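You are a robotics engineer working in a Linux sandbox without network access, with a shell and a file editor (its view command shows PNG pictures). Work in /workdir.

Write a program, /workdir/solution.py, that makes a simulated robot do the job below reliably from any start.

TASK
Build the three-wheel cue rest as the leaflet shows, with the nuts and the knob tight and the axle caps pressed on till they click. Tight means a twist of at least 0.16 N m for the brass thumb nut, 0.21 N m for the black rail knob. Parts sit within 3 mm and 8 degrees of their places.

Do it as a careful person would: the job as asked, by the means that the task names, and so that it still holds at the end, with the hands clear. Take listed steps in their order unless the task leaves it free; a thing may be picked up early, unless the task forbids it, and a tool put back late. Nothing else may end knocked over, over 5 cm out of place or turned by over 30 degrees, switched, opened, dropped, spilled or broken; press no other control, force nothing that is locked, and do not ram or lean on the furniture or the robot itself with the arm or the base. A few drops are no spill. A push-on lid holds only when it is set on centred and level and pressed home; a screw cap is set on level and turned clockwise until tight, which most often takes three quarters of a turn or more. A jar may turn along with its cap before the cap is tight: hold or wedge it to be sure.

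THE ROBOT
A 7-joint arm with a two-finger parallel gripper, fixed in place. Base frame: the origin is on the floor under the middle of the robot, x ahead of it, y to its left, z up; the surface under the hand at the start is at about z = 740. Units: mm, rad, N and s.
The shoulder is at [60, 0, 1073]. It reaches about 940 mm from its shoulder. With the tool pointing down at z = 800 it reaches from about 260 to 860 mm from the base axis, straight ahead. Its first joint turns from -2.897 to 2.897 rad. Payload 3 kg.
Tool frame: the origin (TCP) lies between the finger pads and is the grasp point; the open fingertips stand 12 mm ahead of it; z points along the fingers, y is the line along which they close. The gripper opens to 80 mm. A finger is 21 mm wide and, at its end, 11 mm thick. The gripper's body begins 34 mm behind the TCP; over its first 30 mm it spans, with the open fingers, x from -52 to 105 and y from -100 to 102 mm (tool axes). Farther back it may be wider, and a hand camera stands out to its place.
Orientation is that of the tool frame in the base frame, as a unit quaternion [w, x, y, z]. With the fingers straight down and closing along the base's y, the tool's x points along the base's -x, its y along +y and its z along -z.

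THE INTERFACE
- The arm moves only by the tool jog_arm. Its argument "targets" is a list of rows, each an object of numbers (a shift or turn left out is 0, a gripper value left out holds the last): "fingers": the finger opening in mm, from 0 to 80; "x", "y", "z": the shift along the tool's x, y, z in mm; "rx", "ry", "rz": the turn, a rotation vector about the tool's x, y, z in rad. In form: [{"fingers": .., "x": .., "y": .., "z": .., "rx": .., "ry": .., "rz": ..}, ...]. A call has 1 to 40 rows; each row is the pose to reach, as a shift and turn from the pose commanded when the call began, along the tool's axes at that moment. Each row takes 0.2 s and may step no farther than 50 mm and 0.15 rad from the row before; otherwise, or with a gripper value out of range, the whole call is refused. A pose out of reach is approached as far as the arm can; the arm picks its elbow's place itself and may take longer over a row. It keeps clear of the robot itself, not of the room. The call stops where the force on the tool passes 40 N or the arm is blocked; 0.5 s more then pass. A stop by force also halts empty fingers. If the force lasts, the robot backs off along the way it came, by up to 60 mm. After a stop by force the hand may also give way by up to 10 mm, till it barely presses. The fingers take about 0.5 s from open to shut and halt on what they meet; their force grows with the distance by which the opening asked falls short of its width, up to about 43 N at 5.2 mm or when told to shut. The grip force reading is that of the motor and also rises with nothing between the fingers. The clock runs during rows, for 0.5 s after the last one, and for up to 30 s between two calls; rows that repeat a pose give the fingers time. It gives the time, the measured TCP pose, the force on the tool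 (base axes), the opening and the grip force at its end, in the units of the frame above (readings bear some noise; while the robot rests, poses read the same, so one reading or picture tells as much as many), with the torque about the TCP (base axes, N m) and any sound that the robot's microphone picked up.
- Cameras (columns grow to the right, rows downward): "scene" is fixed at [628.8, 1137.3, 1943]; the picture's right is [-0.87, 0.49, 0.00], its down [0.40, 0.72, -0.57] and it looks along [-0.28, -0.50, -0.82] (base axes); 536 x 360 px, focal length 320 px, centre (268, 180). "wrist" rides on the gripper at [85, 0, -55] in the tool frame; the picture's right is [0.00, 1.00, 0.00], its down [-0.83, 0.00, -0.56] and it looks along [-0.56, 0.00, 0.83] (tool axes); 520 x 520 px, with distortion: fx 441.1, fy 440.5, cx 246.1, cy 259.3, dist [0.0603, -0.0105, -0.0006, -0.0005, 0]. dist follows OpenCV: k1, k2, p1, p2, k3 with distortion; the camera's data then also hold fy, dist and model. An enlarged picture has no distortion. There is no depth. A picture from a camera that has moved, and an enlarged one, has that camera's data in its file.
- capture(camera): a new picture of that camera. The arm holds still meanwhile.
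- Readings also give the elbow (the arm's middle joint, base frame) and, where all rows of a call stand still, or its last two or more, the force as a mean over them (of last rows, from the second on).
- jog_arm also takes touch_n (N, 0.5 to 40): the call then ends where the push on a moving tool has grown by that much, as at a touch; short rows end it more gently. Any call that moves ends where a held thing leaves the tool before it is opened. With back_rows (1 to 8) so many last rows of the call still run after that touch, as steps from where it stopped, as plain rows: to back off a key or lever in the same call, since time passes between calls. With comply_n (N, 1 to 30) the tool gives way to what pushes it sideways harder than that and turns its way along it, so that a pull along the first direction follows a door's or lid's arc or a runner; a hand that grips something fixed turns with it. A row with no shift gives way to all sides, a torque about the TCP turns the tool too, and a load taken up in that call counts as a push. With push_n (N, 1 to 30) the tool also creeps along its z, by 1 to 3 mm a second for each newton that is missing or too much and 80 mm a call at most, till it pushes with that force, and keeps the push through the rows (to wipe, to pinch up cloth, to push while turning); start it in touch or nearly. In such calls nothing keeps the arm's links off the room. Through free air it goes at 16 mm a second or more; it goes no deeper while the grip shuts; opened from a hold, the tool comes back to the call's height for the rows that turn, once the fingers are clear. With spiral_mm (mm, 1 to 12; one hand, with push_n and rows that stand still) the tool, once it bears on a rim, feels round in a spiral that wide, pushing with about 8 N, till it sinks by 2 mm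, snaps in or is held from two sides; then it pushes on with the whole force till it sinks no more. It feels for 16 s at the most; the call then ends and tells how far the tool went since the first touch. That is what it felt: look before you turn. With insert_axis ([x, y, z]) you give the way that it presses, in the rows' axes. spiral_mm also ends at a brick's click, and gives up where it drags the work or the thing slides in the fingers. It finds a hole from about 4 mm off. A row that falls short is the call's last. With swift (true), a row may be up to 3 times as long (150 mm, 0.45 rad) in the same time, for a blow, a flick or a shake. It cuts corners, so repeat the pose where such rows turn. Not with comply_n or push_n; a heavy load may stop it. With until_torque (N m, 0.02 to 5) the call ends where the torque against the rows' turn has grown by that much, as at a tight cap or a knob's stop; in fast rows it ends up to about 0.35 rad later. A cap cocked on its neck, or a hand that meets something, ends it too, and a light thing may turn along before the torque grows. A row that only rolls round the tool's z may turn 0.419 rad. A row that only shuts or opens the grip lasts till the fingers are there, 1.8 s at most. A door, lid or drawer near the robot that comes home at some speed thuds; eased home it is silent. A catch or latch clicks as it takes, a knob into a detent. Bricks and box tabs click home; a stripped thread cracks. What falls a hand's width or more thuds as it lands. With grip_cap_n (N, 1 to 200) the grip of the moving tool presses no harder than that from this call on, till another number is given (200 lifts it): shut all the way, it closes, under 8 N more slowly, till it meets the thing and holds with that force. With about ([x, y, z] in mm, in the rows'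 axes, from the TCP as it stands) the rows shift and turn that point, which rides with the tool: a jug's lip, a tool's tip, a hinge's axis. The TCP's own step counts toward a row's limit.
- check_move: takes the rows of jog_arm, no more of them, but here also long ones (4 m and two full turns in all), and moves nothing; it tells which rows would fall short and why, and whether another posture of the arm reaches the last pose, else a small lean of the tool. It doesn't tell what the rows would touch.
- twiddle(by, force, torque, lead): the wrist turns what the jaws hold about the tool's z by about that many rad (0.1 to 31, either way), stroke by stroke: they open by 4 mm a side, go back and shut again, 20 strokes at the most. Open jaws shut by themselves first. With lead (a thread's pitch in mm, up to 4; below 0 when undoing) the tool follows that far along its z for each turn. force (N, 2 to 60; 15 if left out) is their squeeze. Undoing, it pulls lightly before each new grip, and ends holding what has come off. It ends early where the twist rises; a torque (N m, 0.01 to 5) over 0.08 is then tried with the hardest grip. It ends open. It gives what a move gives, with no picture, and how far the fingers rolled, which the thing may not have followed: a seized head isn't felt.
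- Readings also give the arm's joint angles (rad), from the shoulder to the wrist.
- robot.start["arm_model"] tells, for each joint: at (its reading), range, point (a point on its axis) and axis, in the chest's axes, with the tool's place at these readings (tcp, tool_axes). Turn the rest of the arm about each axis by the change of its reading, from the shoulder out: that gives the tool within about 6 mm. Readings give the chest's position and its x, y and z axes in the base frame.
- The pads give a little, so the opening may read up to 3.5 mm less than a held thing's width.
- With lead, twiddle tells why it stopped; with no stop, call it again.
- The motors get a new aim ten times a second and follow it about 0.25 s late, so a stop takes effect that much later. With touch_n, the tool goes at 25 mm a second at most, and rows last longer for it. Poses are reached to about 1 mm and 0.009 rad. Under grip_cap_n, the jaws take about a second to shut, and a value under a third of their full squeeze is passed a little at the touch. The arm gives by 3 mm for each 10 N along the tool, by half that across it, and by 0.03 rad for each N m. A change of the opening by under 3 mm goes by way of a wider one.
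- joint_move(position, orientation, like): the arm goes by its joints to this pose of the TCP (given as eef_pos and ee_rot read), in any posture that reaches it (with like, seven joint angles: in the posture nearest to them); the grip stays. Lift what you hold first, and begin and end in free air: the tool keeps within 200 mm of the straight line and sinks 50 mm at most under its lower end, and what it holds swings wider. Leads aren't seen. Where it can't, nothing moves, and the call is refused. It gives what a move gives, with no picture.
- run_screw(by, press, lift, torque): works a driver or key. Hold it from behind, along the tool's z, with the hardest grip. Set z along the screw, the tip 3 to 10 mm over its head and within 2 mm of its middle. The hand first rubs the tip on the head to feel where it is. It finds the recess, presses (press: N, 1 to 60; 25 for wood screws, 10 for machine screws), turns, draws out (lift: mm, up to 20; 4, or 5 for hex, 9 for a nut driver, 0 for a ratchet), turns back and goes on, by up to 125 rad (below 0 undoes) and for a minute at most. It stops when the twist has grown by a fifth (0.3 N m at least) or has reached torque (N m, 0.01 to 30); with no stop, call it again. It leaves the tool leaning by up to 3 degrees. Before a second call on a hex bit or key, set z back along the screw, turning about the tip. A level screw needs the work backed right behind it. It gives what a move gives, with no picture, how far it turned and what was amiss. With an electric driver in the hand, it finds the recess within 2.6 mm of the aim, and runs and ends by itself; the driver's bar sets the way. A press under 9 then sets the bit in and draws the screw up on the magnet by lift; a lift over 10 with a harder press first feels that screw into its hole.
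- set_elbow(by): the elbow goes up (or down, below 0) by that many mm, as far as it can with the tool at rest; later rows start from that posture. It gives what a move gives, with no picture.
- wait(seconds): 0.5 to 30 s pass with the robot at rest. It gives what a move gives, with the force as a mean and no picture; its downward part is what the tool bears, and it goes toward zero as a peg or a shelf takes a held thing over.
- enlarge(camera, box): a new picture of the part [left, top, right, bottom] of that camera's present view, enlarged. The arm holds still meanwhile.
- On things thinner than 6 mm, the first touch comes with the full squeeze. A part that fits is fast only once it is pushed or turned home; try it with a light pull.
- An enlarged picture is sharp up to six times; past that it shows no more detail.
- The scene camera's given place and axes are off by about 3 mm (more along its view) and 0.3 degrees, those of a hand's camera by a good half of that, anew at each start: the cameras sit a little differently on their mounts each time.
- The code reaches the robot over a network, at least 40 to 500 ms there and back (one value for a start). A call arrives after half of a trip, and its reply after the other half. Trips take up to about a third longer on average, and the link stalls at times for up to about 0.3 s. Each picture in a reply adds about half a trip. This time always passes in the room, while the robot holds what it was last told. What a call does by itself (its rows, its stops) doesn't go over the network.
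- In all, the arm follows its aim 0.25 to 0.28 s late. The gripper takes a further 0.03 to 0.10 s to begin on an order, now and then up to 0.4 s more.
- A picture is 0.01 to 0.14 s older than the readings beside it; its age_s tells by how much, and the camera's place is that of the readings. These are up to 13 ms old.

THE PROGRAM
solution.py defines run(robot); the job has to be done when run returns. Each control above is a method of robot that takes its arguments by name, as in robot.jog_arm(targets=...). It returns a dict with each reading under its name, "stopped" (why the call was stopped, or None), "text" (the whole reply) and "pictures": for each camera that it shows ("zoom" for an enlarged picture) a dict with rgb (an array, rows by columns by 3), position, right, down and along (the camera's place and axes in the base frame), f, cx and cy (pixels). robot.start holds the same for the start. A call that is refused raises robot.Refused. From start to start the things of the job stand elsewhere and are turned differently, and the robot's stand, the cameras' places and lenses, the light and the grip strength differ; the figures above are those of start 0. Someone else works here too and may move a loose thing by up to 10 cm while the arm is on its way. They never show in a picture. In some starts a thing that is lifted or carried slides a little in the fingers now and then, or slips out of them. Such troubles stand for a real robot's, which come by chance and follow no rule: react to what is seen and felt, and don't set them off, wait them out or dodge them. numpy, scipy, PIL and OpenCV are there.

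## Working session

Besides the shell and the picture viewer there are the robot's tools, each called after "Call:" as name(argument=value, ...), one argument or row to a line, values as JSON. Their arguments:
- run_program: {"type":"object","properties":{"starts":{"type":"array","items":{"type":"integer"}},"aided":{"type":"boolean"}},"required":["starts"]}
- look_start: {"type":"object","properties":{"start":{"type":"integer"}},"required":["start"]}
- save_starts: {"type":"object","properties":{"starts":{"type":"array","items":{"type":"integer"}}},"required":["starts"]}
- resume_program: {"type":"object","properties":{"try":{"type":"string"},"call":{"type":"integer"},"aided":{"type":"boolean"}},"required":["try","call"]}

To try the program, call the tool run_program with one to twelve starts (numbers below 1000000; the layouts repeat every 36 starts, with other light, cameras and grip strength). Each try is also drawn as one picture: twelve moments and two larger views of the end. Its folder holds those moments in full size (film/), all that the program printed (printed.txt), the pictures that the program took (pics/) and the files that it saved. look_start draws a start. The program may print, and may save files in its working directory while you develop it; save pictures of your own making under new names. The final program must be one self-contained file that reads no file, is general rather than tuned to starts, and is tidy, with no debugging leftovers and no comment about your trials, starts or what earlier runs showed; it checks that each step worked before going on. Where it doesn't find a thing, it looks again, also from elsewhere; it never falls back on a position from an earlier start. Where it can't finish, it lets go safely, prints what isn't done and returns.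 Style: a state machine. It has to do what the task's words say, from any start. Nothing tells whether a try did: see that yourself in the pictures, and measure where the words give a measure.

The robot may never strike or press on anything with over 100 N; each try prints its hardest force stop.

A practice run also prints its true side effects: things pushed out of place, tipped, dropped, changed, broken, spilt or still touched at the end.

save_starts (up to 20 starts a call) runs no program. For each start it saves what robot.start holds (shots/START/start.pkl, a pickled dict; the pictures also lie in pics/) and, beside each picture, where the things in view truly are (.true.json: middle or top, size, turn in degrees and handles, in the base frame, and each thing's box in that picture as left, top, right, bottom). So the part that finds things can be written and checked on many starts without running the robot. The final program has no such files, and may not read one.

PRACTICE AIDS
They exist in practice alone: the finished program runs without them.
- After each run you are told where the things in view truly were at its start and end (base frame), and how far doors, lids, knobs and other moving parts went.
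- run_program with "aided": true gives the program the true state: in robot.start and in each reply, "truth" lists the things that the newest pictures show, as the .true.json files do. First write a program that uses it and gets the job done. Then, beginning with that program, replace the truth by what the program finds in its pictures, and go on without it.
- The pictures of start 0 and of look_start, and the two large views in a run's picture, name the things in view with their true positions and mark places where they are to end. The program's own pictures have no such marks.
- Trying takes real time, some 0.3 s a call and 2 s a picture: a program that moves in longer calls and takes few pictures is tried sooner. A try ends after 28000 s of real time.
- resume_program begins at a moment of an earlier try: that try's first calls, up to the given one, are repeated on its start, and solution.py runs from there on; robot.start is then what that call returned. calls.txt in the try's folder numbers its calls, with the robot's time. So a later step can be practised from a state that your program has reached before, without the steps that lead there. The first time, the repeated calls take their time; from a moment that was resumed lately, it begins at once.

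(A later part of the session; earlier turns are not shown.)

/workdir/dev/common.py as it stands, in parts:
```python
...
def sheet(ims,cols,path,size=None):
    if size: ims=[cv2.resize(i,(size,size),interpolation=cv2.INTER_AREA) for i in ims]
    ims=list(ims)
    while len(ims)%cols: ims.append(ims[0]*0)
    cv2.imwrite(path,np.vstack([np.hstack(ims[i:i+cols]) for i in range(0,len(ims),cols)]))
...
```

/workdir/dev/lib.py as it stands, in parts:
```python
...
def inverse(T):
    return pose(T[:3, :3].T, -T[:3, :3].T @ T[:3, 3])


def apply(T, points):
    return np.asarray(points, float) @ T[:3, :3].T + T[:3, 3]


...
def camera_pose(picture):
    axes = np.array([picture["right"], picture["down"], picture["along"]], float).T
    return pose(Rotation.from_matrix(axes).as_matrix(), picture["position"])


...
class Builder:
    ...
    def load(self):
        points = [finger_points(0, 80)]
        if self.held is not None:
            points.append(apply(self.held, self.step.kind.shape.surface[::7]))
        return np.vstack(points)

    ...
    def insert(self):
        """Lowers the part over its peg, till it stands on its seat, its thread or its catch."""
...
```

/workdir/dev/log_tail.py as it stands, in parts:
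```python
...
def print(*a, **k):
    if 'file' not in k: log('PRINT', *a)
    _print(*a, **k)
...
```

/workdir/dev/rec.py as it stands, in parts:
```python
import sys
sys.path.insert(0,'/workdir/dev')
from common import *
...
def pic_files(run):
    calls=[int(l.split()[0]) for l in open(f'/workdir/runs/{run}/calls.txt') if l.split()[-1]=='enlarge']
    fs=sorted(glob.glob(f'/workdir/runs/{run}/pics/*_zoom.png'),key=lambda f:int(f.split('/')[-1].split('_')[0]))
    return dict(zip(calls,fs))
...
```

Call:
run_program(
  starts=[69,105,144,146,148,150,152,155,156,158,160,167],
  aided=false,
)

```text
start 69: the program ran to its end; ended at 2164 s after 1436 calls; force stops 0; side effects: none; picture: runs/028_start69/film.png
truly, at the start (base frame, mm): blue slide arm middle [557.0, 450.0, 766.0], turned -178.0 degrees; orange rest wheel middle [515.0, -19.0, 745.0], turned 91.0 degrees; blue slide arm middle [807.0, 405.0, 766.0], turned 33.0 degrees; wide steel washer middle [655.0, 400.0, 758.0], turned -90.0 degrees; white nylon spacer middle [522.0, 33.0, 744.0], turned 180.0 degrees; orange rest wheel middle [827.0, 125.0, 752.0], turned 113.0 degrees; blue slide arm middle [523.0, 547.0, 760.0], turned 84.0 degrees; white nylon spacer middle [846.0, 334.0, 744.0], turned -174.0 degrees; rail clamp bar middle [709.0, 543.0, 754.0], turned -95.0 degrees; brass thumb nut middle [521.0, 179.0, 748.0], turned 139.0 degrees; brass thumb nut middle [560.0, -24.0, 756.0], turned 85.0 degrees; black axle cap middle [776.0, -72.0, 754.0], turned -144.0 degrees; brass thumb nut middle [544.0, -70.0, 756.0], turned 107.0 degrees; black axle cap middle [669.0, -144.0, 747.0], turned 169.0 degrees; black rail knob middle [818.0, -18.0, 758.0], turned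 28.0 degrees; cue rest frame middle [676.0, 240.0, 773.0], turned -90.0 degrees
truly, at the end (base frame, mm): blue slide arm middle [688.0, 285.0, 778.0], turned 61.0 degrees; orange rest wheel middle [674.0, 260.0, 784.0], turned 137.0 degrees; blue slide arm middle [603.0, 233.0, 778.0], turned -179.0 degrees; wide steel washer middle [699.0, 304.0, 772.0], turned -90.0 degrees; orange rest wheel middle [632.0, 233.0, 784.0], turned -127.0 degrees; blue slide arm middle [690.0, 185.0, 778.0], turned -60.0 degrees; wide steel washer middle [700.0, 166.0, 772.0], turned -104.0 degrees; orange rest wheel middle [675.0, 210.0, 784.0], turned 29.0 degrees; rail clamp bar middle [771.0, 236.0, 780.0], turned -89.0 degrees; brass thumb nut middle [580.0, 233.0, 780.0], turned -174.0 degrees; black axle cap middle [675.0, 210.0, 795.0], turned 122.0 degrees; brass thumb nut middle [699.0, 304.0, 780.0], turned 118.0 degrees; black axle cap middle [632.0, 233.0, 795.0], turned -129.0 degrees; brass thumb nut middle [700.0, 165.0, 780.0], turned 119.0 degrees; black axle cap middle [674.0, 259.0, 795.0], turned -147.0 degrees; black rail knob middle [771.0, 235.0, 794.0], turned 26.0 degrees
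The cue rest is built.

start 105: the program ran to its end; ended at 1975 s after 1398 calls; force stops 0; side effects: none; picture: runs/028_start105/film.png
truly, at the start (base frame, mm): blue slide arm middle [557.0, 450.0, 766.0], turned -178.0 degrees; wide steel washer middle [595.0, 400.0, 758.0], turned -90.0 degrees; orange rest wheel middle [515.0, -19.0, 745.0], turned 91.0 degrees; blue slide arm middle [807.0, 405.0, 766.0], turned 33.0 degrees; wide steel washer middle [655.0, 400.0, 758.0], turned -90.0 degrees; orange rest wheel middle [827.0, 125.0, 752.0], turned 113.0 degrees; blue slide arm middle [523.0, 547.0, 760.0], turned 84.0 degrees; wide steel washer middle [715.0, 400.0, 758.0], turned -90.0 degrees; white nylon spacer middle [846.0, 334.0, 744.0], turned -174.0 degrees; orange rest wheel middle [833.0, -176.0, 745.0], turned -16.0 degrees; rail clamp bar middle [709.0, 543.0, 754.0], turned -95.0 degrees; brass thumb nut middle [521.0, 179.0, 748.0], turned 139.0 degrees; brass thumb nut middle [560.0, -24.0, 756.0], turned 85.0 degrees; brass thumb nut middle [544.0, -70.0, 756.0], turned 107.0 degrees; black rail knob middle [818.0, -18.0, 758.0], turned 28.0 degrees
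truly, at the end (base frame, mm): blue slide arm middle [689.0, 289.0, 778.0], turned 59.0 degrees; orange rest wheel middle [674.0, 264.0, 784.0], turned 150.0 degrees; blue slide arm middle [603.0, 238.0, 778.0], turned -180.0 degrees; wide steel washer middle [700.0, 307.0, 772.0], turned -91.0 degrees; orange rest wheel middle [632.0, 238.0, 784.0], turned -126.0 degrees; blue slide arm middle [689.0, 186.0, 778.0], turned -60.0 degrees; wide steel washer middle [700.0, 169.0, 772.0], turned -105.0 degrees; orange rest wheel middle [675.0, 212.0, 784.0], turned 13.0 degrees; rail clamp bar middle [771.0, 237.0, 780.0], turned -90.0 degrees; brass thumb nut middle [580.0, 238.0, 780.0], turned -157.0 degrees; black axle cap middle [675.0, 211.0, 795.0], turned 153.0 degrees; brass thumb nut middle [700.0, 307.0, 780.0], turned 118.0 degrees; black axle cap middle [632.0, 238.0, 795.0], turned -129.0 degrees; brass thumb nut middle [699.0, 168.0, 780.0], turned 128.0 degrees; black axle cap middle [674.0, 264.0, 795.0], turned -138.0 degrees; black rail knob middle [771.0, 237.0, 794.0], turned 23.0 degrees
The cue rest is built.

start 144: the program ran to its end; ended at 1855 s after 1197 calls; force stops 0; side effects: none; picture: runs/028_start144/film.png
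truly, at the start (base frame, mm): blue slide arm middle [813.0, -278.0, 757.0], turned -147.0 degrees; wide steel washer middle [562.0, -138.0, 758.0], turned -135.0 degrees; white nylon spacer middle [419.0, -441.0, 753.0], turned -141.0 degrees; blue slide arm middle [675.0, -124.0, 766.0], turned 71.0 degrees; wide steel washer middle [605.0, -180.0, 758.0], turned -135.0 degrees; blue slide arm middle [713.0, -241.0, 766.0], turned -116.0 degrees; wide steel washer middle [647.0, -223.0, 758.0], turned -135.0 degrees; white nylon spacer middle [566.0, -446.0, 753.0], turned 13.0 degrees; orange rest wheel middle [402.0, -401.0, 754.0], turned -7.0 degrees; rail clamp bar middle [643.0, -13.0, 754.0], turned 176.0 degrees; brass thumb nut middle [626.0, -424.0, 748.0], turned -50.0 degrees; cue rest frame middle [506.0, -308.0, 773.0], turned -135.0 degrees; cue rest board middle [511.0, -313.0, 750.0], turned -135.0 degrees
truly, at the end (base frame, mm): blue slide arm middle [479.0, -356.0, 778.0], turned -104.0 degrees; wide steel washer middle [569.0, -279.0, 772.0], turned -149.0 degrees; orange rest wheel middle [520.0, -292.0, 784.0], turned 109.0 degrees; blue slide arm middle [548.0, -284.0, 778.0], turned 16.0 degrees; wide steel washer middle [473.0, -377.0, 772.0], turned -165.0 degrees; orange rest wheel middle [486.0, -328.0, 784.0], turned -107.0 degrees; blue slide arm middle [451.0, -259.0, 778.0], turned 136.0 degrees; orange rest wheel middle [472.0, -279.0, 784.0], turned 9.0 degrees; rail clamp bar middle [572.0, -377.0, 780.0], turned -134.0 degrees; brass thumb nut middle [569.0, -278.0, 780.0], turned 114.0 degrees; black axle cap middle [472.0, -280.0, 795.0], turned 158.0 degrees; brass thumb nut middle [435.0, -244.0, 780.0], turned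 -3.0 degrees; black axle cap middle [520.0, -292.0, 795.0], turned 114.0 degrees; brass thumb nut middle [473.0, -378.0, 780.0], turned 11.0 degrees; black axle cap middle [486.0, -328.0, 795.0], turned 75.0 degrees; black rail knob middle [572.0, -377.0, 794.0], turned 155.0 degrees
The cue rest is built.

start 146: the program ran to its end; ended at 2091 s after 1367 calls; force stops 0; side effects: none; picture: runs/028_start146/film.png
truly, at the start (base frame, mm): blue slide arm middle [540.0, 506.0, 757.0], turned 176.0 degrees; wide steel washer middle [495.0, 300.0, 758.0], turned -90.0 degrees; orange rest wheel middle [419.0, 13.0, 745.0], turned 157.0 degrees; blue slide arm middle [437.0, 367.0, 766.0], turned -9.0 degrees; wide steel washer middle [555.0, 300.0, 758.0], turned -90.0 degrees; orange rest wheel middle [412.0, -159.0, 745.0], turned -169.0 degrees; blue slide arm middle [429.0, 452.0, 763.0], turned 70.0 degrees; wide steel washer middle [615.0, 300.0, 758.0], turned -90.0 degrees; rail clamp bar middle [657.0, 473.0, 754.0], turned -55.0 degrees; brass thumb nut middle [708.0, -165.0, 756.0], turned 38.0 degrees; brass thumb nut middle [548.0, -288.0, 748.0], turned 137.0 degrees; black rail knob middle [640.0, -21.0, 758.0], turned -153.0 degrees
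truly, at the end (base frame, mm): blue slide arm middle [591.0, 86.0, 778.0], turned -60.0 degrees; wide steel washer middle [600.0, 206.0, 772.0], turned -105.0 degrees; orange rest wheel middle [576.0, 162.0, 784.0], turned -157.0 degrees; blue slide arm middle [502.0, 136.0, 778.0], turned 179.0 degrees; wide steel washer middle [601.0, 68.0, 772.0], turned -121.0 degrees; orange rest wheel middle [576.0, 112.0, 784.0], turned -94.0 degrees; blue slide arm middle [590.0, 187.0, 778.0], turned 61.0 degrees; orange rest wheel middle [531.0, 136.0, 784.0], turned 148.0 degrees; rail clamp bar middle [671.0, 138.0, 780.0], turned -89.0 degrees; brass thumb nut middle [600.0, 206.0, 780.0], turned 45.0 degrees; black axle cap middle [576.0, 162.0, 795.0], turned 93.0 degrees; brass thumb nut middle [601.0, 68.0, 780.0], turned 152.0 degrees; black axle cap middle [531.0, 136.0, 795.0], turned -37.0 degrees; brass thumb nut middle [481.0, 136.0, 780.0], turned 60.0 degrees; black axle cap middle [576.0, 112.0, 795.0], turned 56.0 degrees; black rail knob middle [672.0, 137.0, 794.0], turned -160.0 degrees
slide arm: stopped in row 13: the held thing left the tool; the commanded pose is now the measured one
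thumb nut: stopped in row 3: the held thing left the tool; the commanded pose is now the measured one
The cue rest is built.

start 148: the program ran to its end; ended at 2010 s after 1465 calls; force stops 0; side effects: none; picture: runs/028_start148/film.png
truly, at the start (base frame, mm): blue slide arm middle [421.0, 178.0, 757.0], turned 98.0 degrees; wide steel washer middle [495.0, 250.0, 758.0], turned -90.0 degrees; blue slide arm middle [563.0, 427.0, 766.0], turned 78.0 degrees; wide steel washer middle [555.0, 250.0, 758.0], turned -90.0 degrees; orange rest wheel middle [436.0, -84.0, 751.0], turned -86.0 degrees; blue slide arm middle [503.0, 369.0, 766.0], turned -92.0 degrees; wide steel washer middle [615.0, 250.0, 758.0], turned -90.0 degrees; orange rest wheel middle [412.0, -10.0, 745.0], turned -55.0 degrees; rail clamp bar middle [447.0, 400.0, 754.0], turned 82.0 degrees; brass thumb nut middle [700.0, -189.0, 756.0], turned -174.0 degrees; black axle cap middle [742.0, -7.0, 745.0], turned 75.0 degrees; black axle cap middle [480.0, -81.0, 754.0], turned 39.0 degrees; black rail knob middle [593.0, -139.0, 758.0], turned -168.0 degrees; cue rest frame middle [576.0, 90.0, 773.0], turned -90.0 degrees; cue rest board middle [583.0, 90.0, 750.0], turned -90.0 degrees; cue rest leaflet middle [868.0, 166.0, 873.0], turned -89.0 degrees
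truly, at the end (base frame, mm): blue slide arm middle [501.0, 86.0, 778.0], turned -179.0 degrees; wide steel washer middle [600.0, 156.0, 772.0], turned -104.0 degrees; orange rest wheel middle [576.0, 62.0, 784.0], turned 155.0 degrees; blue slide arm middle [589.0, 136.0, 778.0], turned 61.0 degrees; wide steel washer middle [602.0, 18.0, 772.0], turned -119.0 degrees; orange rest wheel middle [530.0, 86.0, 784.0], turned -28.0 degrees; blue slide arm middle [591.0, 36.0, 778.0], turned -59.0 degrees; orange rest wheel middle [575.0, 111.0, 784.0], turned 5.0 degrees; rail clamp bar middle [671.0, 88.0, 780.0], turned 91.0 degrees; brass thumb nut middle [481.0, 85.0, 780.0], turned -156.0 degrees; black axle cap middle [575.0, 111.0, 795.0], turned 135.0 degrees; brass thumb nut middle [600.0, 156.0, 780.0], turned -158.0 degrees; black axle cap middle [530.0, 86.0, 795.0], turned 84.0 degrees; brass thumb nut middle [601.0, 18.0, 780.0], turned 124.0 degrees; black axle cap middle [576.0, 61.0, 795.0], turned -96.0 degrees; black rail knob middle [672.0, 88.0, 794.0], turned 171.0 degrees
slide arm: the part isn't where it was
thumb nut: stopped in row 11: the held thing left the tool; the commanded pose is now the measured one
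clamp bar: stopped in row 3: the held thing left the tool; the commanded pose is now the measured one
The cue rest is built.

start 150: the program ran to its end; ended at 1835 s after 1297 calls; force stops 0; side effects: none; picture: runs/028_start150/film.png
truly, at the start (base frame, mm): blue slide arm middle [210.0, 630.0, 766.0], turned 104.0 degrees; white nylon spacer middle [748.0, 348.0, 753.0], turned 8.0 degrees; orange rest wheel middle [569.0, 421.0, 754.0], turned -99.0 degrees; blue slide arm middle [311.0, 769.0, 766.0], turned 161.0 degrees; orange rest wheel middle [680.0, 447.0, 754.0], turned -105.0 degrees; blue slide arm middle [155.0, 723.0, 764.0], turned -164.0 degrees; white nylon spacer middle [609.0, 228.0, 753.0], turned -15.0 degrees; orange rest wheel middle [491.0, 309.0, 754.0], turned 158.0 degrees; rail clamp bar middle [412.0, 773.0, 745.0], turned 130.0 degrees; brass thumb nut middle [701.0, 198.0, 748.0], turned 54.0 degrees; black axle cap middle [662.0, 137.0, 745.0], turned -171.0 degrees; brass thumb nut middle [542.0, 238.0, 756.0], turned 20.0 degrees; brass thumb nut middle [600.0, 355.0, 756.0], turned 150.0 degrees; black axle cap middle [733.0, 281.0, 745.0], turned -67.0 degrees
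truly, at the end (base frame, mm): blue slide arm middle [401.0, 456.0, 778.0], turned -135.0 degrees; wide steel washer middle [421.0, 573.0, 772.0], turned -60.0 degrees; orange rest wheel middle [422.0, 477.0, 784.0], turned -84.0 degrees; blue slide arm middle [427.0, 553.0, 778.0], turned 104.0 degrees; orange rest wheel middle [469.0, 489.0, 784.0], turned -91.0 degrees; blue slide arm middle [498.0, 481.0, 778.0], turned -15.0 degrees; wide steel washer middle [519.0, 476.0, 772.0], turned -60.0 degrees; orange rest wheel middle [434.0, 524.0, 784.0], turned -172.0 degrees; rail clamp bar middle [520.0, 575.0, 780.0], turned 134.0 degrees; brass thumb nut middle [518.0, 475.0, 780.0], turned 70.0 degrees; black axle cap middle [470.0, 489.0, 795.0], turned -142.0 degrees; brass thumb nut middle [421.0, 574.0, 780.0], turned 33.0 degrees; black axle cap middle [421.0, 477.0, 795.0], turned -48.0 degrees; brass thumb nut middle [384.0, 440.0, 780.0], turned 165.0 degrees; black axle cap middle [434.0, 525.0, 795.0], turned -98.0 degrees; black rail knob middle [520.0, 575.0, 794.0], turned 64.0 degrees
wheel: the part isn't where it was
The cue rest is built.

start 152: the program ran to its end; ended at 2020 s after 1260 calls; force stops 0; side effects: none; picture: runs/028_start152/film.png
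truly, at the start (base frame, mm): blue slide arm middle [153.0, 698.0, 766.0], turned 48.0 degrees; wide steel washer middle [173.0, 527.0, 758.0], turned -45.0 degrees; white nylon spacer middle [625.0, 334.0, 753.0], turned -135.0 degrees; orange rest wheel middle [562.0, 465.0, 752.0], turned -96.0 degrees; blue slide arm middle [16.0, 659.0, 764.0], turned 15.0 degrees; wide steel washer middle [216.0, 569.0, 758.0], turned -45.0 degrees; orange rest wheel middle [555.0, 327.0, 754.0], turned 133.0 degrees; blue slide arm middle [198.0, 642.0, 766.0], turned -96.0 degrees; wide steel washer middle [258.0, 612.0, 758.0], turned -45.0 degrees; white nylon spacer middle [603.0, 387.0, 753.0], turned -9.0 degrees; orange rest wheel middle [520.0, 359.0, 754.0], turned 34.0 degrees; rail clamp bar middle [407.0, 625.0, 752.0], turned 148.0 degrees; brass thumb nut middle [357.0, 285.0, 756.0], turned 180.0 degrees; brass thumb nut middle [530.0, 503.0, 752.0], turned -91.0 degrees; brass thumb nut middle [494.0, 159.0, 756.0], turned 104.0 degrees; black rail knob middle [627.0, 243.0, 750.0], turned 116.0 degrees
truly, at the end (base frame, mm): blue slide arm middle [319.0, 515.0, 778.0], turned 105.0 degrees; wide steel washer middle [315.0, 536.0, 772.0], turned -60.0 degrees; orange rest wheel middle [327.0, 487.0, 784.0], turned -32.0 degrees; blue slide arm middle [389.0, 444.0, 778.0], turned -15.0 degrees; orange rest wheel middle [361.0, 452.0, 784.0], turned 162.0 degrees; blue slide arm middle [293.0, 418.0, 778.0], turned -135.0 degrees; wide steel washer middle [411.0, 438.0, 772.0], turned -75.0 degrees; orange rest wheel middle [314.0, 439.0, 784.0], turned 49.0 degrees; rail clamp bar middle [413.0, 536.0, 780.0], turned 135.0 degrees; brass thumb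 nut middle [278.0, 403.0, 780.0], turned -176.0 degrees; black axle cap middle [327.0, 487.0, 795.0], turned 28.0 degrees; brass thumb nut middle [412.0, 438.0, 780.0], turned -72.0 degrees; black axle cap middle [313.0, 439.0, 795.0], turned 48.0 degrees; brass thumb nut middle [314.0, 536.0, 780.0], turned 130.0 degrees; black axle cap middle [361.0, 452.0, 795.0], turned -82.0 degrees; black rail knob middle [413.0, 537.0, 794.0], turned 145.0 degrees
The cue rest is built.

start 155: the program ran to its end; ended at 2517 s after 1344 calls; force stops 0; side effects: none; picture: runs/028_start155/film.png
truly, at the start (base frame, mm): blue slide arm middle [522.0, 354.0, 757.0], turned 104.0 degrees; white nylon spacer middle [760.0, -23.0, 753.0], turned 114.0 degrees; orange rest wheel middle [748.0, 41.0, 754.0], turned -94.0 degrees; blue slide arm middle [556.0, 537.0, 766.0], turned 80.0 degrees; white nylon spacer middle [831.0, -23.0, 744.0], turned -16.0 degrees; orange rest wheel middle [790.0, -73.0, 754.0], turned 122.0 degrees; blue slide arm middle [631.0, 549.0, 765.0], turned 82.0 degrees; white nylon spacer middle [535.0, 31.0, 744.0], turned 79.0 degrees; orange rest wheel middle [714.0, -233.0, 745.0], turned -153.0 degrees; rail clamp bar middle [801.0, 476.0, 754.0], turned -16.0 degrees; brass thumb nut middle [673.0, -70.0, 756.0], turned -171.0 degrees; black axle cap middle [630.0, 21.0, 754.0], turned 134.0 degrees; brass thumb nut middle [815.0, 23.0, 756.0], turned -164.0 degrees; black axle cap middle [618.0, 55.0, 754.0], turned -105.0 degrees; brass thumb nut middle [518.0, -35.0, 748.0], turned 98.0 degrees; black axle cap middle [573.0, 68.0, 754.0], turned -33.0 degrees
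truly, at the end (base frame, mm): blue slide arm middle [605.0, 188.0, 778.0], turned -180.0 degrees; white nylon spacer middle [634.0, 188.0, 775.0], turned 129.0 degrees; orange rest wheel middle [634.0, 188.0, 784.0], turned -78.0 degrees; blue slide arm middle [693.0, 238.0, 778.0], turned 60.0 degrees; wide steel washer middle [703.0, 257.0, 772.0], turned -105.0 degrees; orange rest wheel middle [678.0, 213.0, 784.0], turned 137.0 degrees; blue slide arm middle [693.0, 137.0, 778.0], turned -60.0 degrees; wide steel washer middle [704.0, 119.0, 772.0], turned -106.0 degrees; white nylon spacer middle [679.0, 212.0, 775.0], turned 140.0 degrees; orange rest wheel middle [679.0, 162.0, 784.0], turned -108.0 degrees; rail clamp bar middle [774.0, 187.0, 780.0], turned -90.0 degrees; brass thumb nut middle [704.0, 118.0, 780.0], turned -170.0 degrees; black axle cap middle [679.0, 162.0, 795.0], turned 73.0 degrees; brass thumb nut middle [583.0, 187.0, 780.0], turned -148.0 degrees; black axle cap middle [634.0, 188.0, 795.0], turned -120.0 degrees; brass thumb nut middle [703.0, 257.0, 780.0], turned 131.0 degrees
slide arm: stopped in row 15: the held thing left the tool; the commanded pose is now the measured one
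The cue rest is built.

start 156: the program ran to its end; ended at 2031 s after 1218 calls; force stops 0; side effects: none; picture: runs/028_start156/film.png
truly, at the start (base frame, mm): blue slide arm middle [781.0, 41.0, 766.0], turned -130.0 degrees; wide steel washer middle [668.0, -103.0, 758.0], turned -135.0 degrees; blue slide arm middle [794.0, -61.0, 766.0], turned -28.0 degrees; wide steel washer middle [711.0, -145.0, 758.0], turned -135.0 degrees; blue slide arm middle [893.0, -190.0, 766.0], turned -106.0 degrees; wide steel washer middle [753.0, -187.0, 758.0], turned -135.0 degrees; rail clamp bar middle [870.0, -14.0, 751.0], turned -76.0 degrees; cue rest frame middle [612.0, -273.0, 773.0], turned -135.0 degrees
truly, at the end (base frame, mm): blue slide arm middle [585.0, -321.0, 778.0], turned -104.0 degrees; orange rest wheel middle [627.0, -258.0, 784.0], turned -39.0 degrees; blue slide arm middle [557.0, -224.0, 778.0], turned 136.0 degrees; wide steel washer middle [676.0, -244.0, 772.0], turned -134.0 degrees; orange rest wheel middle [578.0, -245.0, 784.0], turned -159.0 degrees; blue slide arm middle [655.0, -250.0, 778.0], turned 16.0 degrees; wide steel washer middle [579.0, -342.0, 772.0], turned -149.0 degrees; orange rest wheel middle [592.0, -293.0, 784.0], turned 115.0 degrees; rail clamp bar middle [679.0, -343.0, 780.0], turned -135.0 degrees; brass thumb nut middle [579.0, -343.0, 780.0], turned -176.0 degrees; black axle cap middle [627.0, -258.0, 795.0], turned -108.0 degrees; brass thumb nut middle [676.0, -244.0, 780.0], turned -47.0 degrees; black axle cap middle [577.0, -244.0, 795.0], turned 78.0 degrees; brass thumb nut middle [542.0, -210.0, 780.0], turned 93.0 degrees; black axle cap middle [593.0, -293.0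, 795.0], turned -65.0 degrees; black rail knob middle [679.0, -343.0, 794.0], turned -2.0 degrees
The cue rest is built.

start 158: the program ran to its end; ended at 2155 s after 1192 calls; force stops 0; side effects: none; picture: runs/028_start158/film.png
truly, at the start (base frame, mm): blue slide arm middle [101.0, 705.0, 766.0], turned -18.0 degrees; wide steel washer middle [209.0, 633.0, 758.0], turned -45.0 degrees; orange rest wheel middle [426.0, 337.0, 752.0], turned -141.0 degrees; blue slide arm middle [132.0, 850.0, 764.0], turned 88.0 degrees; wide steel washer middle [251.0, 675.0, 758.0], turned -45.0 degrees; orange rest wheel middle [552.0, 250.0, 752.0], turned -73.0 degrees; blue slide arm middle [183.0, 606.0, 766.0], turned -43.0 degrees; wide steel washer middle [293.0, 718.0, 758.0], turned -45.0 degrees; white nylon spacer middle [514.0, 207.0, 744.0], turned 163.0 degrees; orange rest wheel middle [462.0, 416.0, 754.0], turned -45.0 degrees; rail clamp bar middle [283.0, 795.0, 754.0], turned -54.0 degrees; brass thumb nut middle [480.0, 706.0, 748.0], turned 7.0 degrees; black axle cap middle [400.0, 399.0, 754.0], turned 94.0 degrees; brass thumb nut middle [317.0, 420.0, 748.0], turned -103.0 degrees; brass thumb nut middle [501.0, 463.0, 756.0], turned -55.0 degrees; black rail knob middle [682.0, 447.0, 758.0], turned 41.0 degrees
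truly, at the end (base frame, mm): blue slide arm middle [353.0, 620.0, 778.0], turned 104.0 degrees; wide steel washer middle [348.0, 641.0, 772.0], turned -61.0 degrees; orange rest wheel middle [361.0, 592.0, 784.0], turned -78.0 degrees; blue slide arm middle [424.0, 549.0, 778.0], turned -16.0 degrees; orange rest wheel middle [397.0, 556.0, 784.0], turned -103.0 degrees; blue slide arm middle [326.0, 523.0, 778.0], turned -136.0 degrees; wide steel washer middle [445.0, 542.0, 772.0], turned -61.0 degrees; orange rest wheel middle [346.0, 543.0, 784.0], turned -31.0 degrees; rail clamp bar middle [447.0, 641.0, 780.0], turned -46.0 degrees; brass thumb nut middle [445.0, 542.0, 780.0], turned 67.0 degrees; black axle cap middle [346.0, 543.0, 795.0], turned -87.0 degrees; brass thumb nut middle [348.0, 641.0, 780.0], turned -59.0 degrees; black axle cap middle [396.0, 556.0, 795.0], turned -155.0 degrees; brass thumb nut middle [311.0, 508.0, 780.0], turned -54.0 degrees; black axle cap middle [361.0, 592.0, 795.0], turned 18.0 degrees; black rail knob middle [447.0, 642.0, 794.0], turned 51.0 degrees
The cue rest is built.

start 160: the program ran to its end; ended at 2084 s after 1263 calls; force stops 0; side effects: none; picture: runs/028_start160/film.png
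truly, at the start (base frame, mm): blue slide arm middle [599.0, 345.0, 766.0], turned 47.0 degrees; white nylon spacer middle [515.0, -6.0, 744.0], turned 116.0 degrees; orange rest wheel middle [547.0, -108.0, 754.0], turned 106.0 degrees; blue slide arm middle [738.0, 257.0, 766.0], turned 1.0 degrees; white nylon spacer middle [838.0, -57.0, 744.0], turned 37.0 degrees; orange rest wheel middle [512.0, -156.0, 745.0], turned 46.0 degrees; blue slide arm middle [700.0, 334.0, 766.0], turned 89.0 degrees; orange rest wheel middle [796.0, -280.0, 754.0], turned -50.0 degrees; rail clamp bar middle [802.0, 351.0, 754.0], turned -159.0 degrees; brass thumb nut middle [771.0, -224.0, 756.0], turned 125.0 degrees; black axle cap middle [697.0, -279.0, 754.0], turned 42.0 degrees; brass thumb nut middle [816.0, -203.0, 756.0], turned -74.0 degrees; black axle cap middle [697.0, -99.0, 754.0], turned 34.0 degrees; brass thumb nut middle [638.0, -382.0, 748.0], turned 24.0 degrees; black axle cap middle [620.0, -154.0, 754.0], turned 8.0 degrees; black rail knob middle [855.0, -348.0, 749.0], turned -73.0 degrees
truly, at the end (base frame, mm): blue slide arm middle [691.0, -13.0, 778.0], turned -60.0 degrees; wide steel washer middle [702.0, -32.0, 772.0], turned -105.0 degrees; orange rest wheel middle [633.0, 38.0, 784.0], turned 121.0 degrees; blue slide arm middle [603.0, 38.0, 778.0], turned 180.0 degrees; wide steel washer middle [702.0, 106.0, 772.0], turned -91.0 degrees; white nylon spacer middle [632.0, 37.0, 775.0], turned 82.0 degrees; orange rest wheel middle [677.0, 62.0, 784.0], turned 61.0 degrees; blue slide arm middle [691.0, 87.0, 778.0], turned 60.0 degrees; orange rest wheel middle [677.0, 12.0, 784.0], turned -35.0 degrees; rail clamp bar middle [772.0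, 37.0, 780.0], turned -90.0 degrees; brass thumb nut middle [582.0, 38.0, 780.0], turned 126.0 degrees; black axle cap middle [677.0, 12.0, 795.0], turned 71.0 degrees; brass thumb nut middle [702.0, -32.0, 780.0], turned -76.0 degrees; black axle cap middle [632.0, 37.0, 795.0], turned 64.0 degrees; brass thumb nut middle [702.0, 107.0, 780.0], turned 57.0 degrees; black axle cap middle [677.0, 62.0, 795.0], turned 22.0 degrees
thumb nut: the part isn't where it was
rail knob: stopped in row 20: the held thing left the tool; the commanded pose is now the measured one
The cue rest is built.

start 167: the program ran to its end; ended at 2093 s after 1466 calls; force stops 1, the hardest at 40 N; side effects: none; picture: runs/028_start167/film.png
truly, at the start (base frame, mm): blue slide arm middle [512.0, 453.0, 766.0], turned 26.0 degrees; wide steel washer middle [495.0, 400.0, 758.0], turned -90.0 degrees; orange rest wheel middle [468.0, -161.0, 745.0], turned -179.0 degrees; blue slide arm middle [464.0, 579.0, 766.0], turned -171.0 degrees; wide steel washer middle [555.0, 400.0, 758.0], turned -90.0 degrees; orange rest wheel middle [419.0, 265.0, 745.0], turned 7.0 degrees; blue slide arm middle [674.0, 541.0, 766.0], turned -150.0 degrees; wide steel washer middle [615.0, 400.0, 758.0], turned -90.0 degrees; orange rest wheel middle [688.0, -47.0, 754.0], turned -123.0 degrees; rail clamp bar middle [733.0, 336.0, 751.0], turned 98.0 degrees; brass thumb nut middle [578.0, 49.0, 756.0], turned -42.0 degrees; brass thumb nut middle [446.0, -60.0, 756.0], turned 96.0 degrees; brass thumb nut middle [708.0, 425.0, 756.0], turned -16.0 degrees; black rail knob middle [631.0, 30.0, 758.0], turned -114.0 degrees; cue rest frame middle [576.0, 240.0, 773.0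], turned -90.0 degrees; cue rest board middle [583.0, 240.0, 750.0], turned -90.0 degrees
truly, at the end (base frame, mm): blue slide arm middle [504.0, 237.0, 778.0], turned 180.0 degrees; wide steel washer middle [604.0, 306.0, 772.0], turned -105.0 degrees; orange rest wheel middle [577.0, 262.0, 784.0], turned -89.0 degrees; blue slide arm middle [592.0, 287.0, 778.0], turned 60.0 degrees; wide steel washer middle [604.0, 168.0, 772.0], turned -121.0 degrees; orange rest wheel middle [578.0, 212.0, 784.0], turned 55.0 degrees; blue slide arm middle [593.0, 187.0, 778.0], turned -60.0 degrees; orange rest wheel middle [534.0, 237.0, 784.0], turned -78.0 degrees; rail clamp bar middle [675.0, 237.0, 780.0], turned 90.0 degrees; brass thumb nut middle [484.0, 237.0, 780.0], turned -10.0 degrees; black axle cap middle [578.0, 212.0, 795.0], turned -5.0 degrees; brass thumb nut middle [604.0, 168.0, 780.0], turned 127.0 degrees; black axle cap middle [533.0, 237.0, 795.0], turned -74.0 degrees; brass thumb nut middle [604.0, 306.0, 780.0], turned -106.0 degrees; black axle cap middle [578.0, 262.0, 795.0], turned -58.0 degrees; black rail knob middle [675.0, 237.0, 794.0], turned -117.0 degrees
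axle cap: the part isn't where it was
clamp bar: the fingers can't get at the part
clamp bar: the fingers can't get at the part
clamp bar: the fingers can't get at the part
The cue rest is built.
```

```bash
cd /workdir && export OMP_NUM_THREADS=1 OPENBLAS_NUM_THREADS=1 && python3 - <<'E'
import cv2,numpy as np
ims=[]
for s in [69,105,144,146,148,150,152,155,156,158,160,167]:
    im=cv2.imread(f'runs/028_start{s}/film.png')[600:1000,760:1160].copy()
    cv2.putText(im,str(s),(5,25),0,.9,(255,255,255),2); ims.append(im)
cv2.imwrite('tmp/m.png',np.vstack([np.hstack(ims[i:i+4]) for i in range(0,12,4)]))
E
cmp solution.py tmp/final_b.py && cmp solution.py runs/028_start167/solution.py && echo same
```

```text
same
```

View /workdir/tmp/m.png

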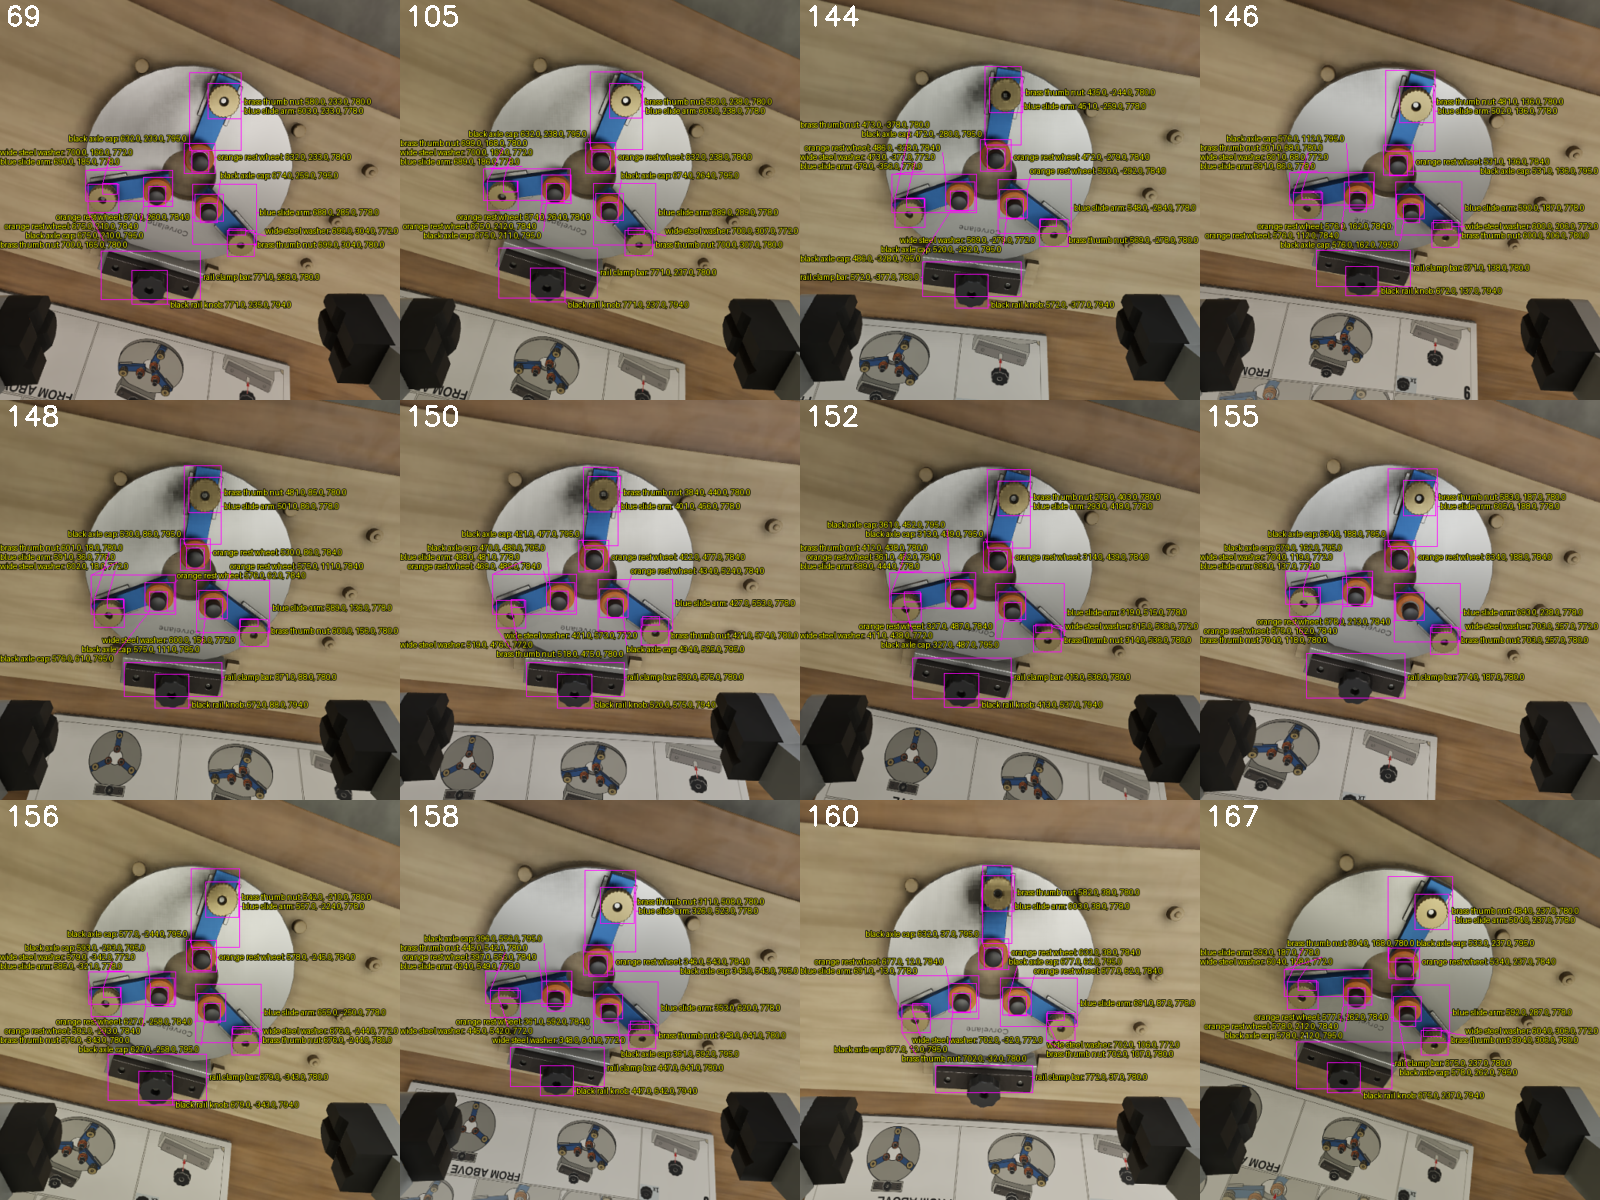

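View /workdir/runs/028_start167/film.png

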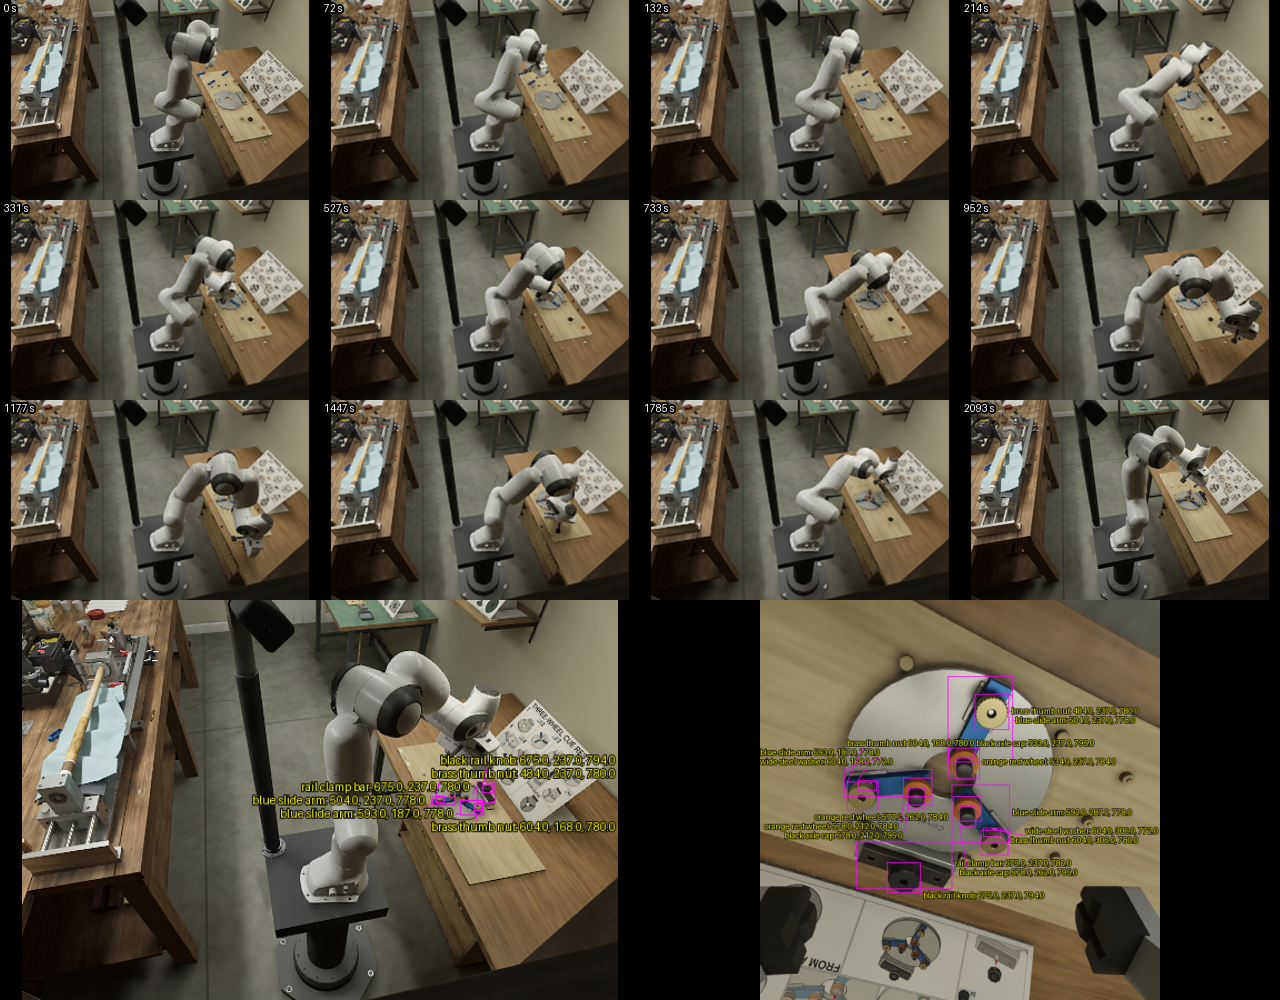

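```bash
cd /workdir && export OMP_NUM_THREADS=1 OPENBLAS_NUM_THREADS=1 && grep -n "18 clamp bar" runs/024_start59/log.txt | head -20 | cut -c1-120; grep -n "drag \|PRINT" runs/024_start59/log.txt | cut -c1-160 | head; python3 - <<'E'
import sys; sys.path.insert(0,'/workdir/dev')
from rec import *
run='028_start167'
t={int(l.split()[0]):float(l.split()[1]) for l in open(f'runs/{run}/calls.txt') if l.split()[0].isdigit()}
ims=[]
for c,f in pic_files(run).items():
    if t[c]<1500: continue
    p=json.load(open(f.replace('.png','.json')))
    q=apply(inverse(camera_pose(p)),[733,336,751]); u=q[:2]/q[2]*p['f']+[p['cx'],p['cy']]
    im=cv2.imread(f)
    if q[2]>0 and q[2]<260 and (u>60).all() and (u<np.array(im.shape[1::-1])-60).all() and p['f']>700 and t[c]<1900:
        cv2.putText(im,f'{c} {t[c]:.0f}s',(5,40),0,1.3,(0,255,255),3); ims.append(np.clip(im*1.3,0,255).astype(np.uint8))
print(len(ims)); sheet(ims[:30],6,'tmp/m.png',240)
E
```

```text
446: 3676  1734 #1111 INSPECT 18 clamp bar hitches 0
450: 3718  1748 #1119 PICK 18 clamp bar hitches 0
451: 3720  1748 #1119 DRAG 18 clamp bar hitches 0
454: 3767  1777 #1126 INSPECT 18 clamp bar hitches 1
455: 3770  1778 #1129 CHOOSE 18 clamp bar hitches 1 q [ 0.91  0.93 -0.52  1.36  0.5   0.99  0.27] elbow z 1204.4
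456: 3770  1778 #1129 INSPECT 18 clamp bar hitches 1
460: 3795  1785 #1137 PICK 18 clamp bar hitches 1
461: 3797  1785 #1137 DRAG 18 clamp bar hitches 1
464: 3837  1813 #1144 INSPECT 18 clamp bar hitches 2
468: 3871  1818 #1152 PICK 18 clamp bar hitches 2
471: 3894  1839 #1161 CARRY 18 clamp bar hitches 2
472: 3898  1842 #1163 INSERT 18 clamp bar hitches 2
476: 3925  1856 #1175 CHECK 18 clamp bar hitches 2
480: 3941  1862 #1183 CHOOSE 18 clamp bar hitches 2 q [ 0.39  0.57 -0.02  1.81  0.01  0.75 -2.71] elbow z 1294.3
452: 3739  1748 #1119     drag 6 yaw -0.46 lean 0.00 on part [ 0.97  6.32 19.79] by [-40.01  35.99]
462: 3807  1785 #1137     drag 4 yaw -0.51 lean 0.00 on part [-0.01 -0.14 17.09] by [-24.     7.99]
543: 4468  2104 #1332 PRINT The cue rest is built.
2
```

View /workdir/tmp/m.png

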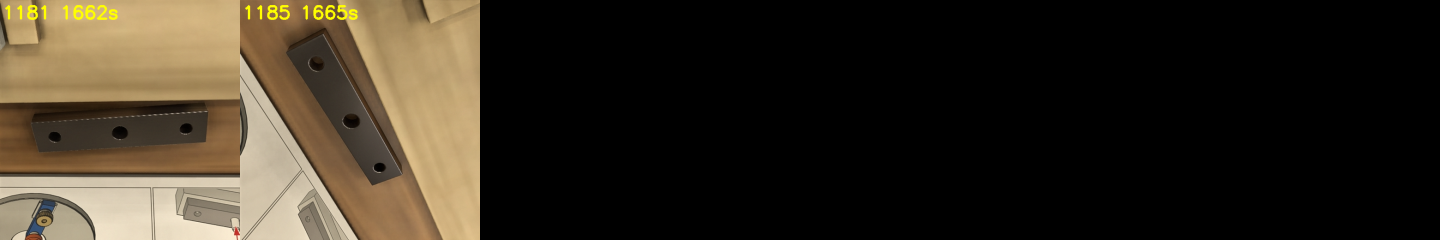

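```bash
cd /workdir && export OMP_NUM_THREADS=1 OPENBLAS_NUM_THREADS=1 && python3 - <<'E'
import sys; sys.path.insert(0,'/workdir/dev')
from rec import *
run='028_start167'
t={int(l.split()[0]):float(l.split()[1]) for l in open(f'runs/{run}/calls.txt') if l.split()[0].isdigit()}
ims=[]
for c,f in pic_files(run).items():
    if not 1180<c<1330: continue
    p=json.load(open(f.replace('.png','.json'))); im=cv2.imread(f)
    if p['f']<600 and p['position'][2]<1050:
        cv2.putText(im,f'{c} {t[c]:.0f}s',(5,40),0,1.3,(0,255,255),3); ims.append(np.clip(im*1.3,0,255).astype(np.uint8))
print(len(ims)); sheet(ims[:24],6,'tmp/m.png',260)
print(' '.join(l.split()[0]+':'+l.split()[1]+l.split()[-1][0] for l in open(f'runs/{run}/calls.txt') if l.split()[0].isdigit() and 1183<int(l.split()[0])<1260))
E
```

```text
24
1184:1664.7e 1185:1665.3e 1186:1675.0w 1187:1675.8j 1188:1676.5j 1189:1676.6c 1190:1678.2j 1191:1678.2e 1192:1678.8e 1193:1678.9c 1194:1683.1j 1195:1683.1e 1196:1683.7e 1197:1693.3w 1198:1694.0j 1199:1694.8j 1200:1698.2j 1201:1699.4j 1202:1699.5c 1203:1702.0j 1204:1702.1e 1205:1702.7e 1206:1702.8c 1207:1706.4j 1208:1706.4e 1209:1707.0e 1210:1709.2c 1211:1714.2j 1212:1718.4j 1213:1718.4e 1214:1719.0e 1215:1729.5w 1216:1730.3j 1217:1731.1j 1218:1735.8j 1219:1737.2j 1220:1737.2c 1221:1740.8j 1222:1740.8e 1223:1741.4e 1224:1741.6c 1225:1745.0j 1226:1745.0e 1227:1745.7e 1228:1748.0c 1229:1750.6j 1230:1750.7e 1231:1750.8e 1232:1750.9e 1233:1751.0e 1234:1751.1c 1235:1753.7j 1236:1753.8e 1237:1753.9e 1238:1754.0e 1239:1754.1e 1240:1754.2c 1241:1756.4j 1242:1756.5e 1243:1756.6e 1244:1756.7e 1245:1756.8e 1246:1760.5c 1247:1762.9j 1248:1762.9e 1249:1763.5e 1250:1763.7c 1251:1767.2j 1252:1767.3e 1253:1767.8e 1254:1775.4c 1255:1776.6j 1256:1781.8j 1257:1784.9j 1258:1787.7j 1259:1795.1j
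```

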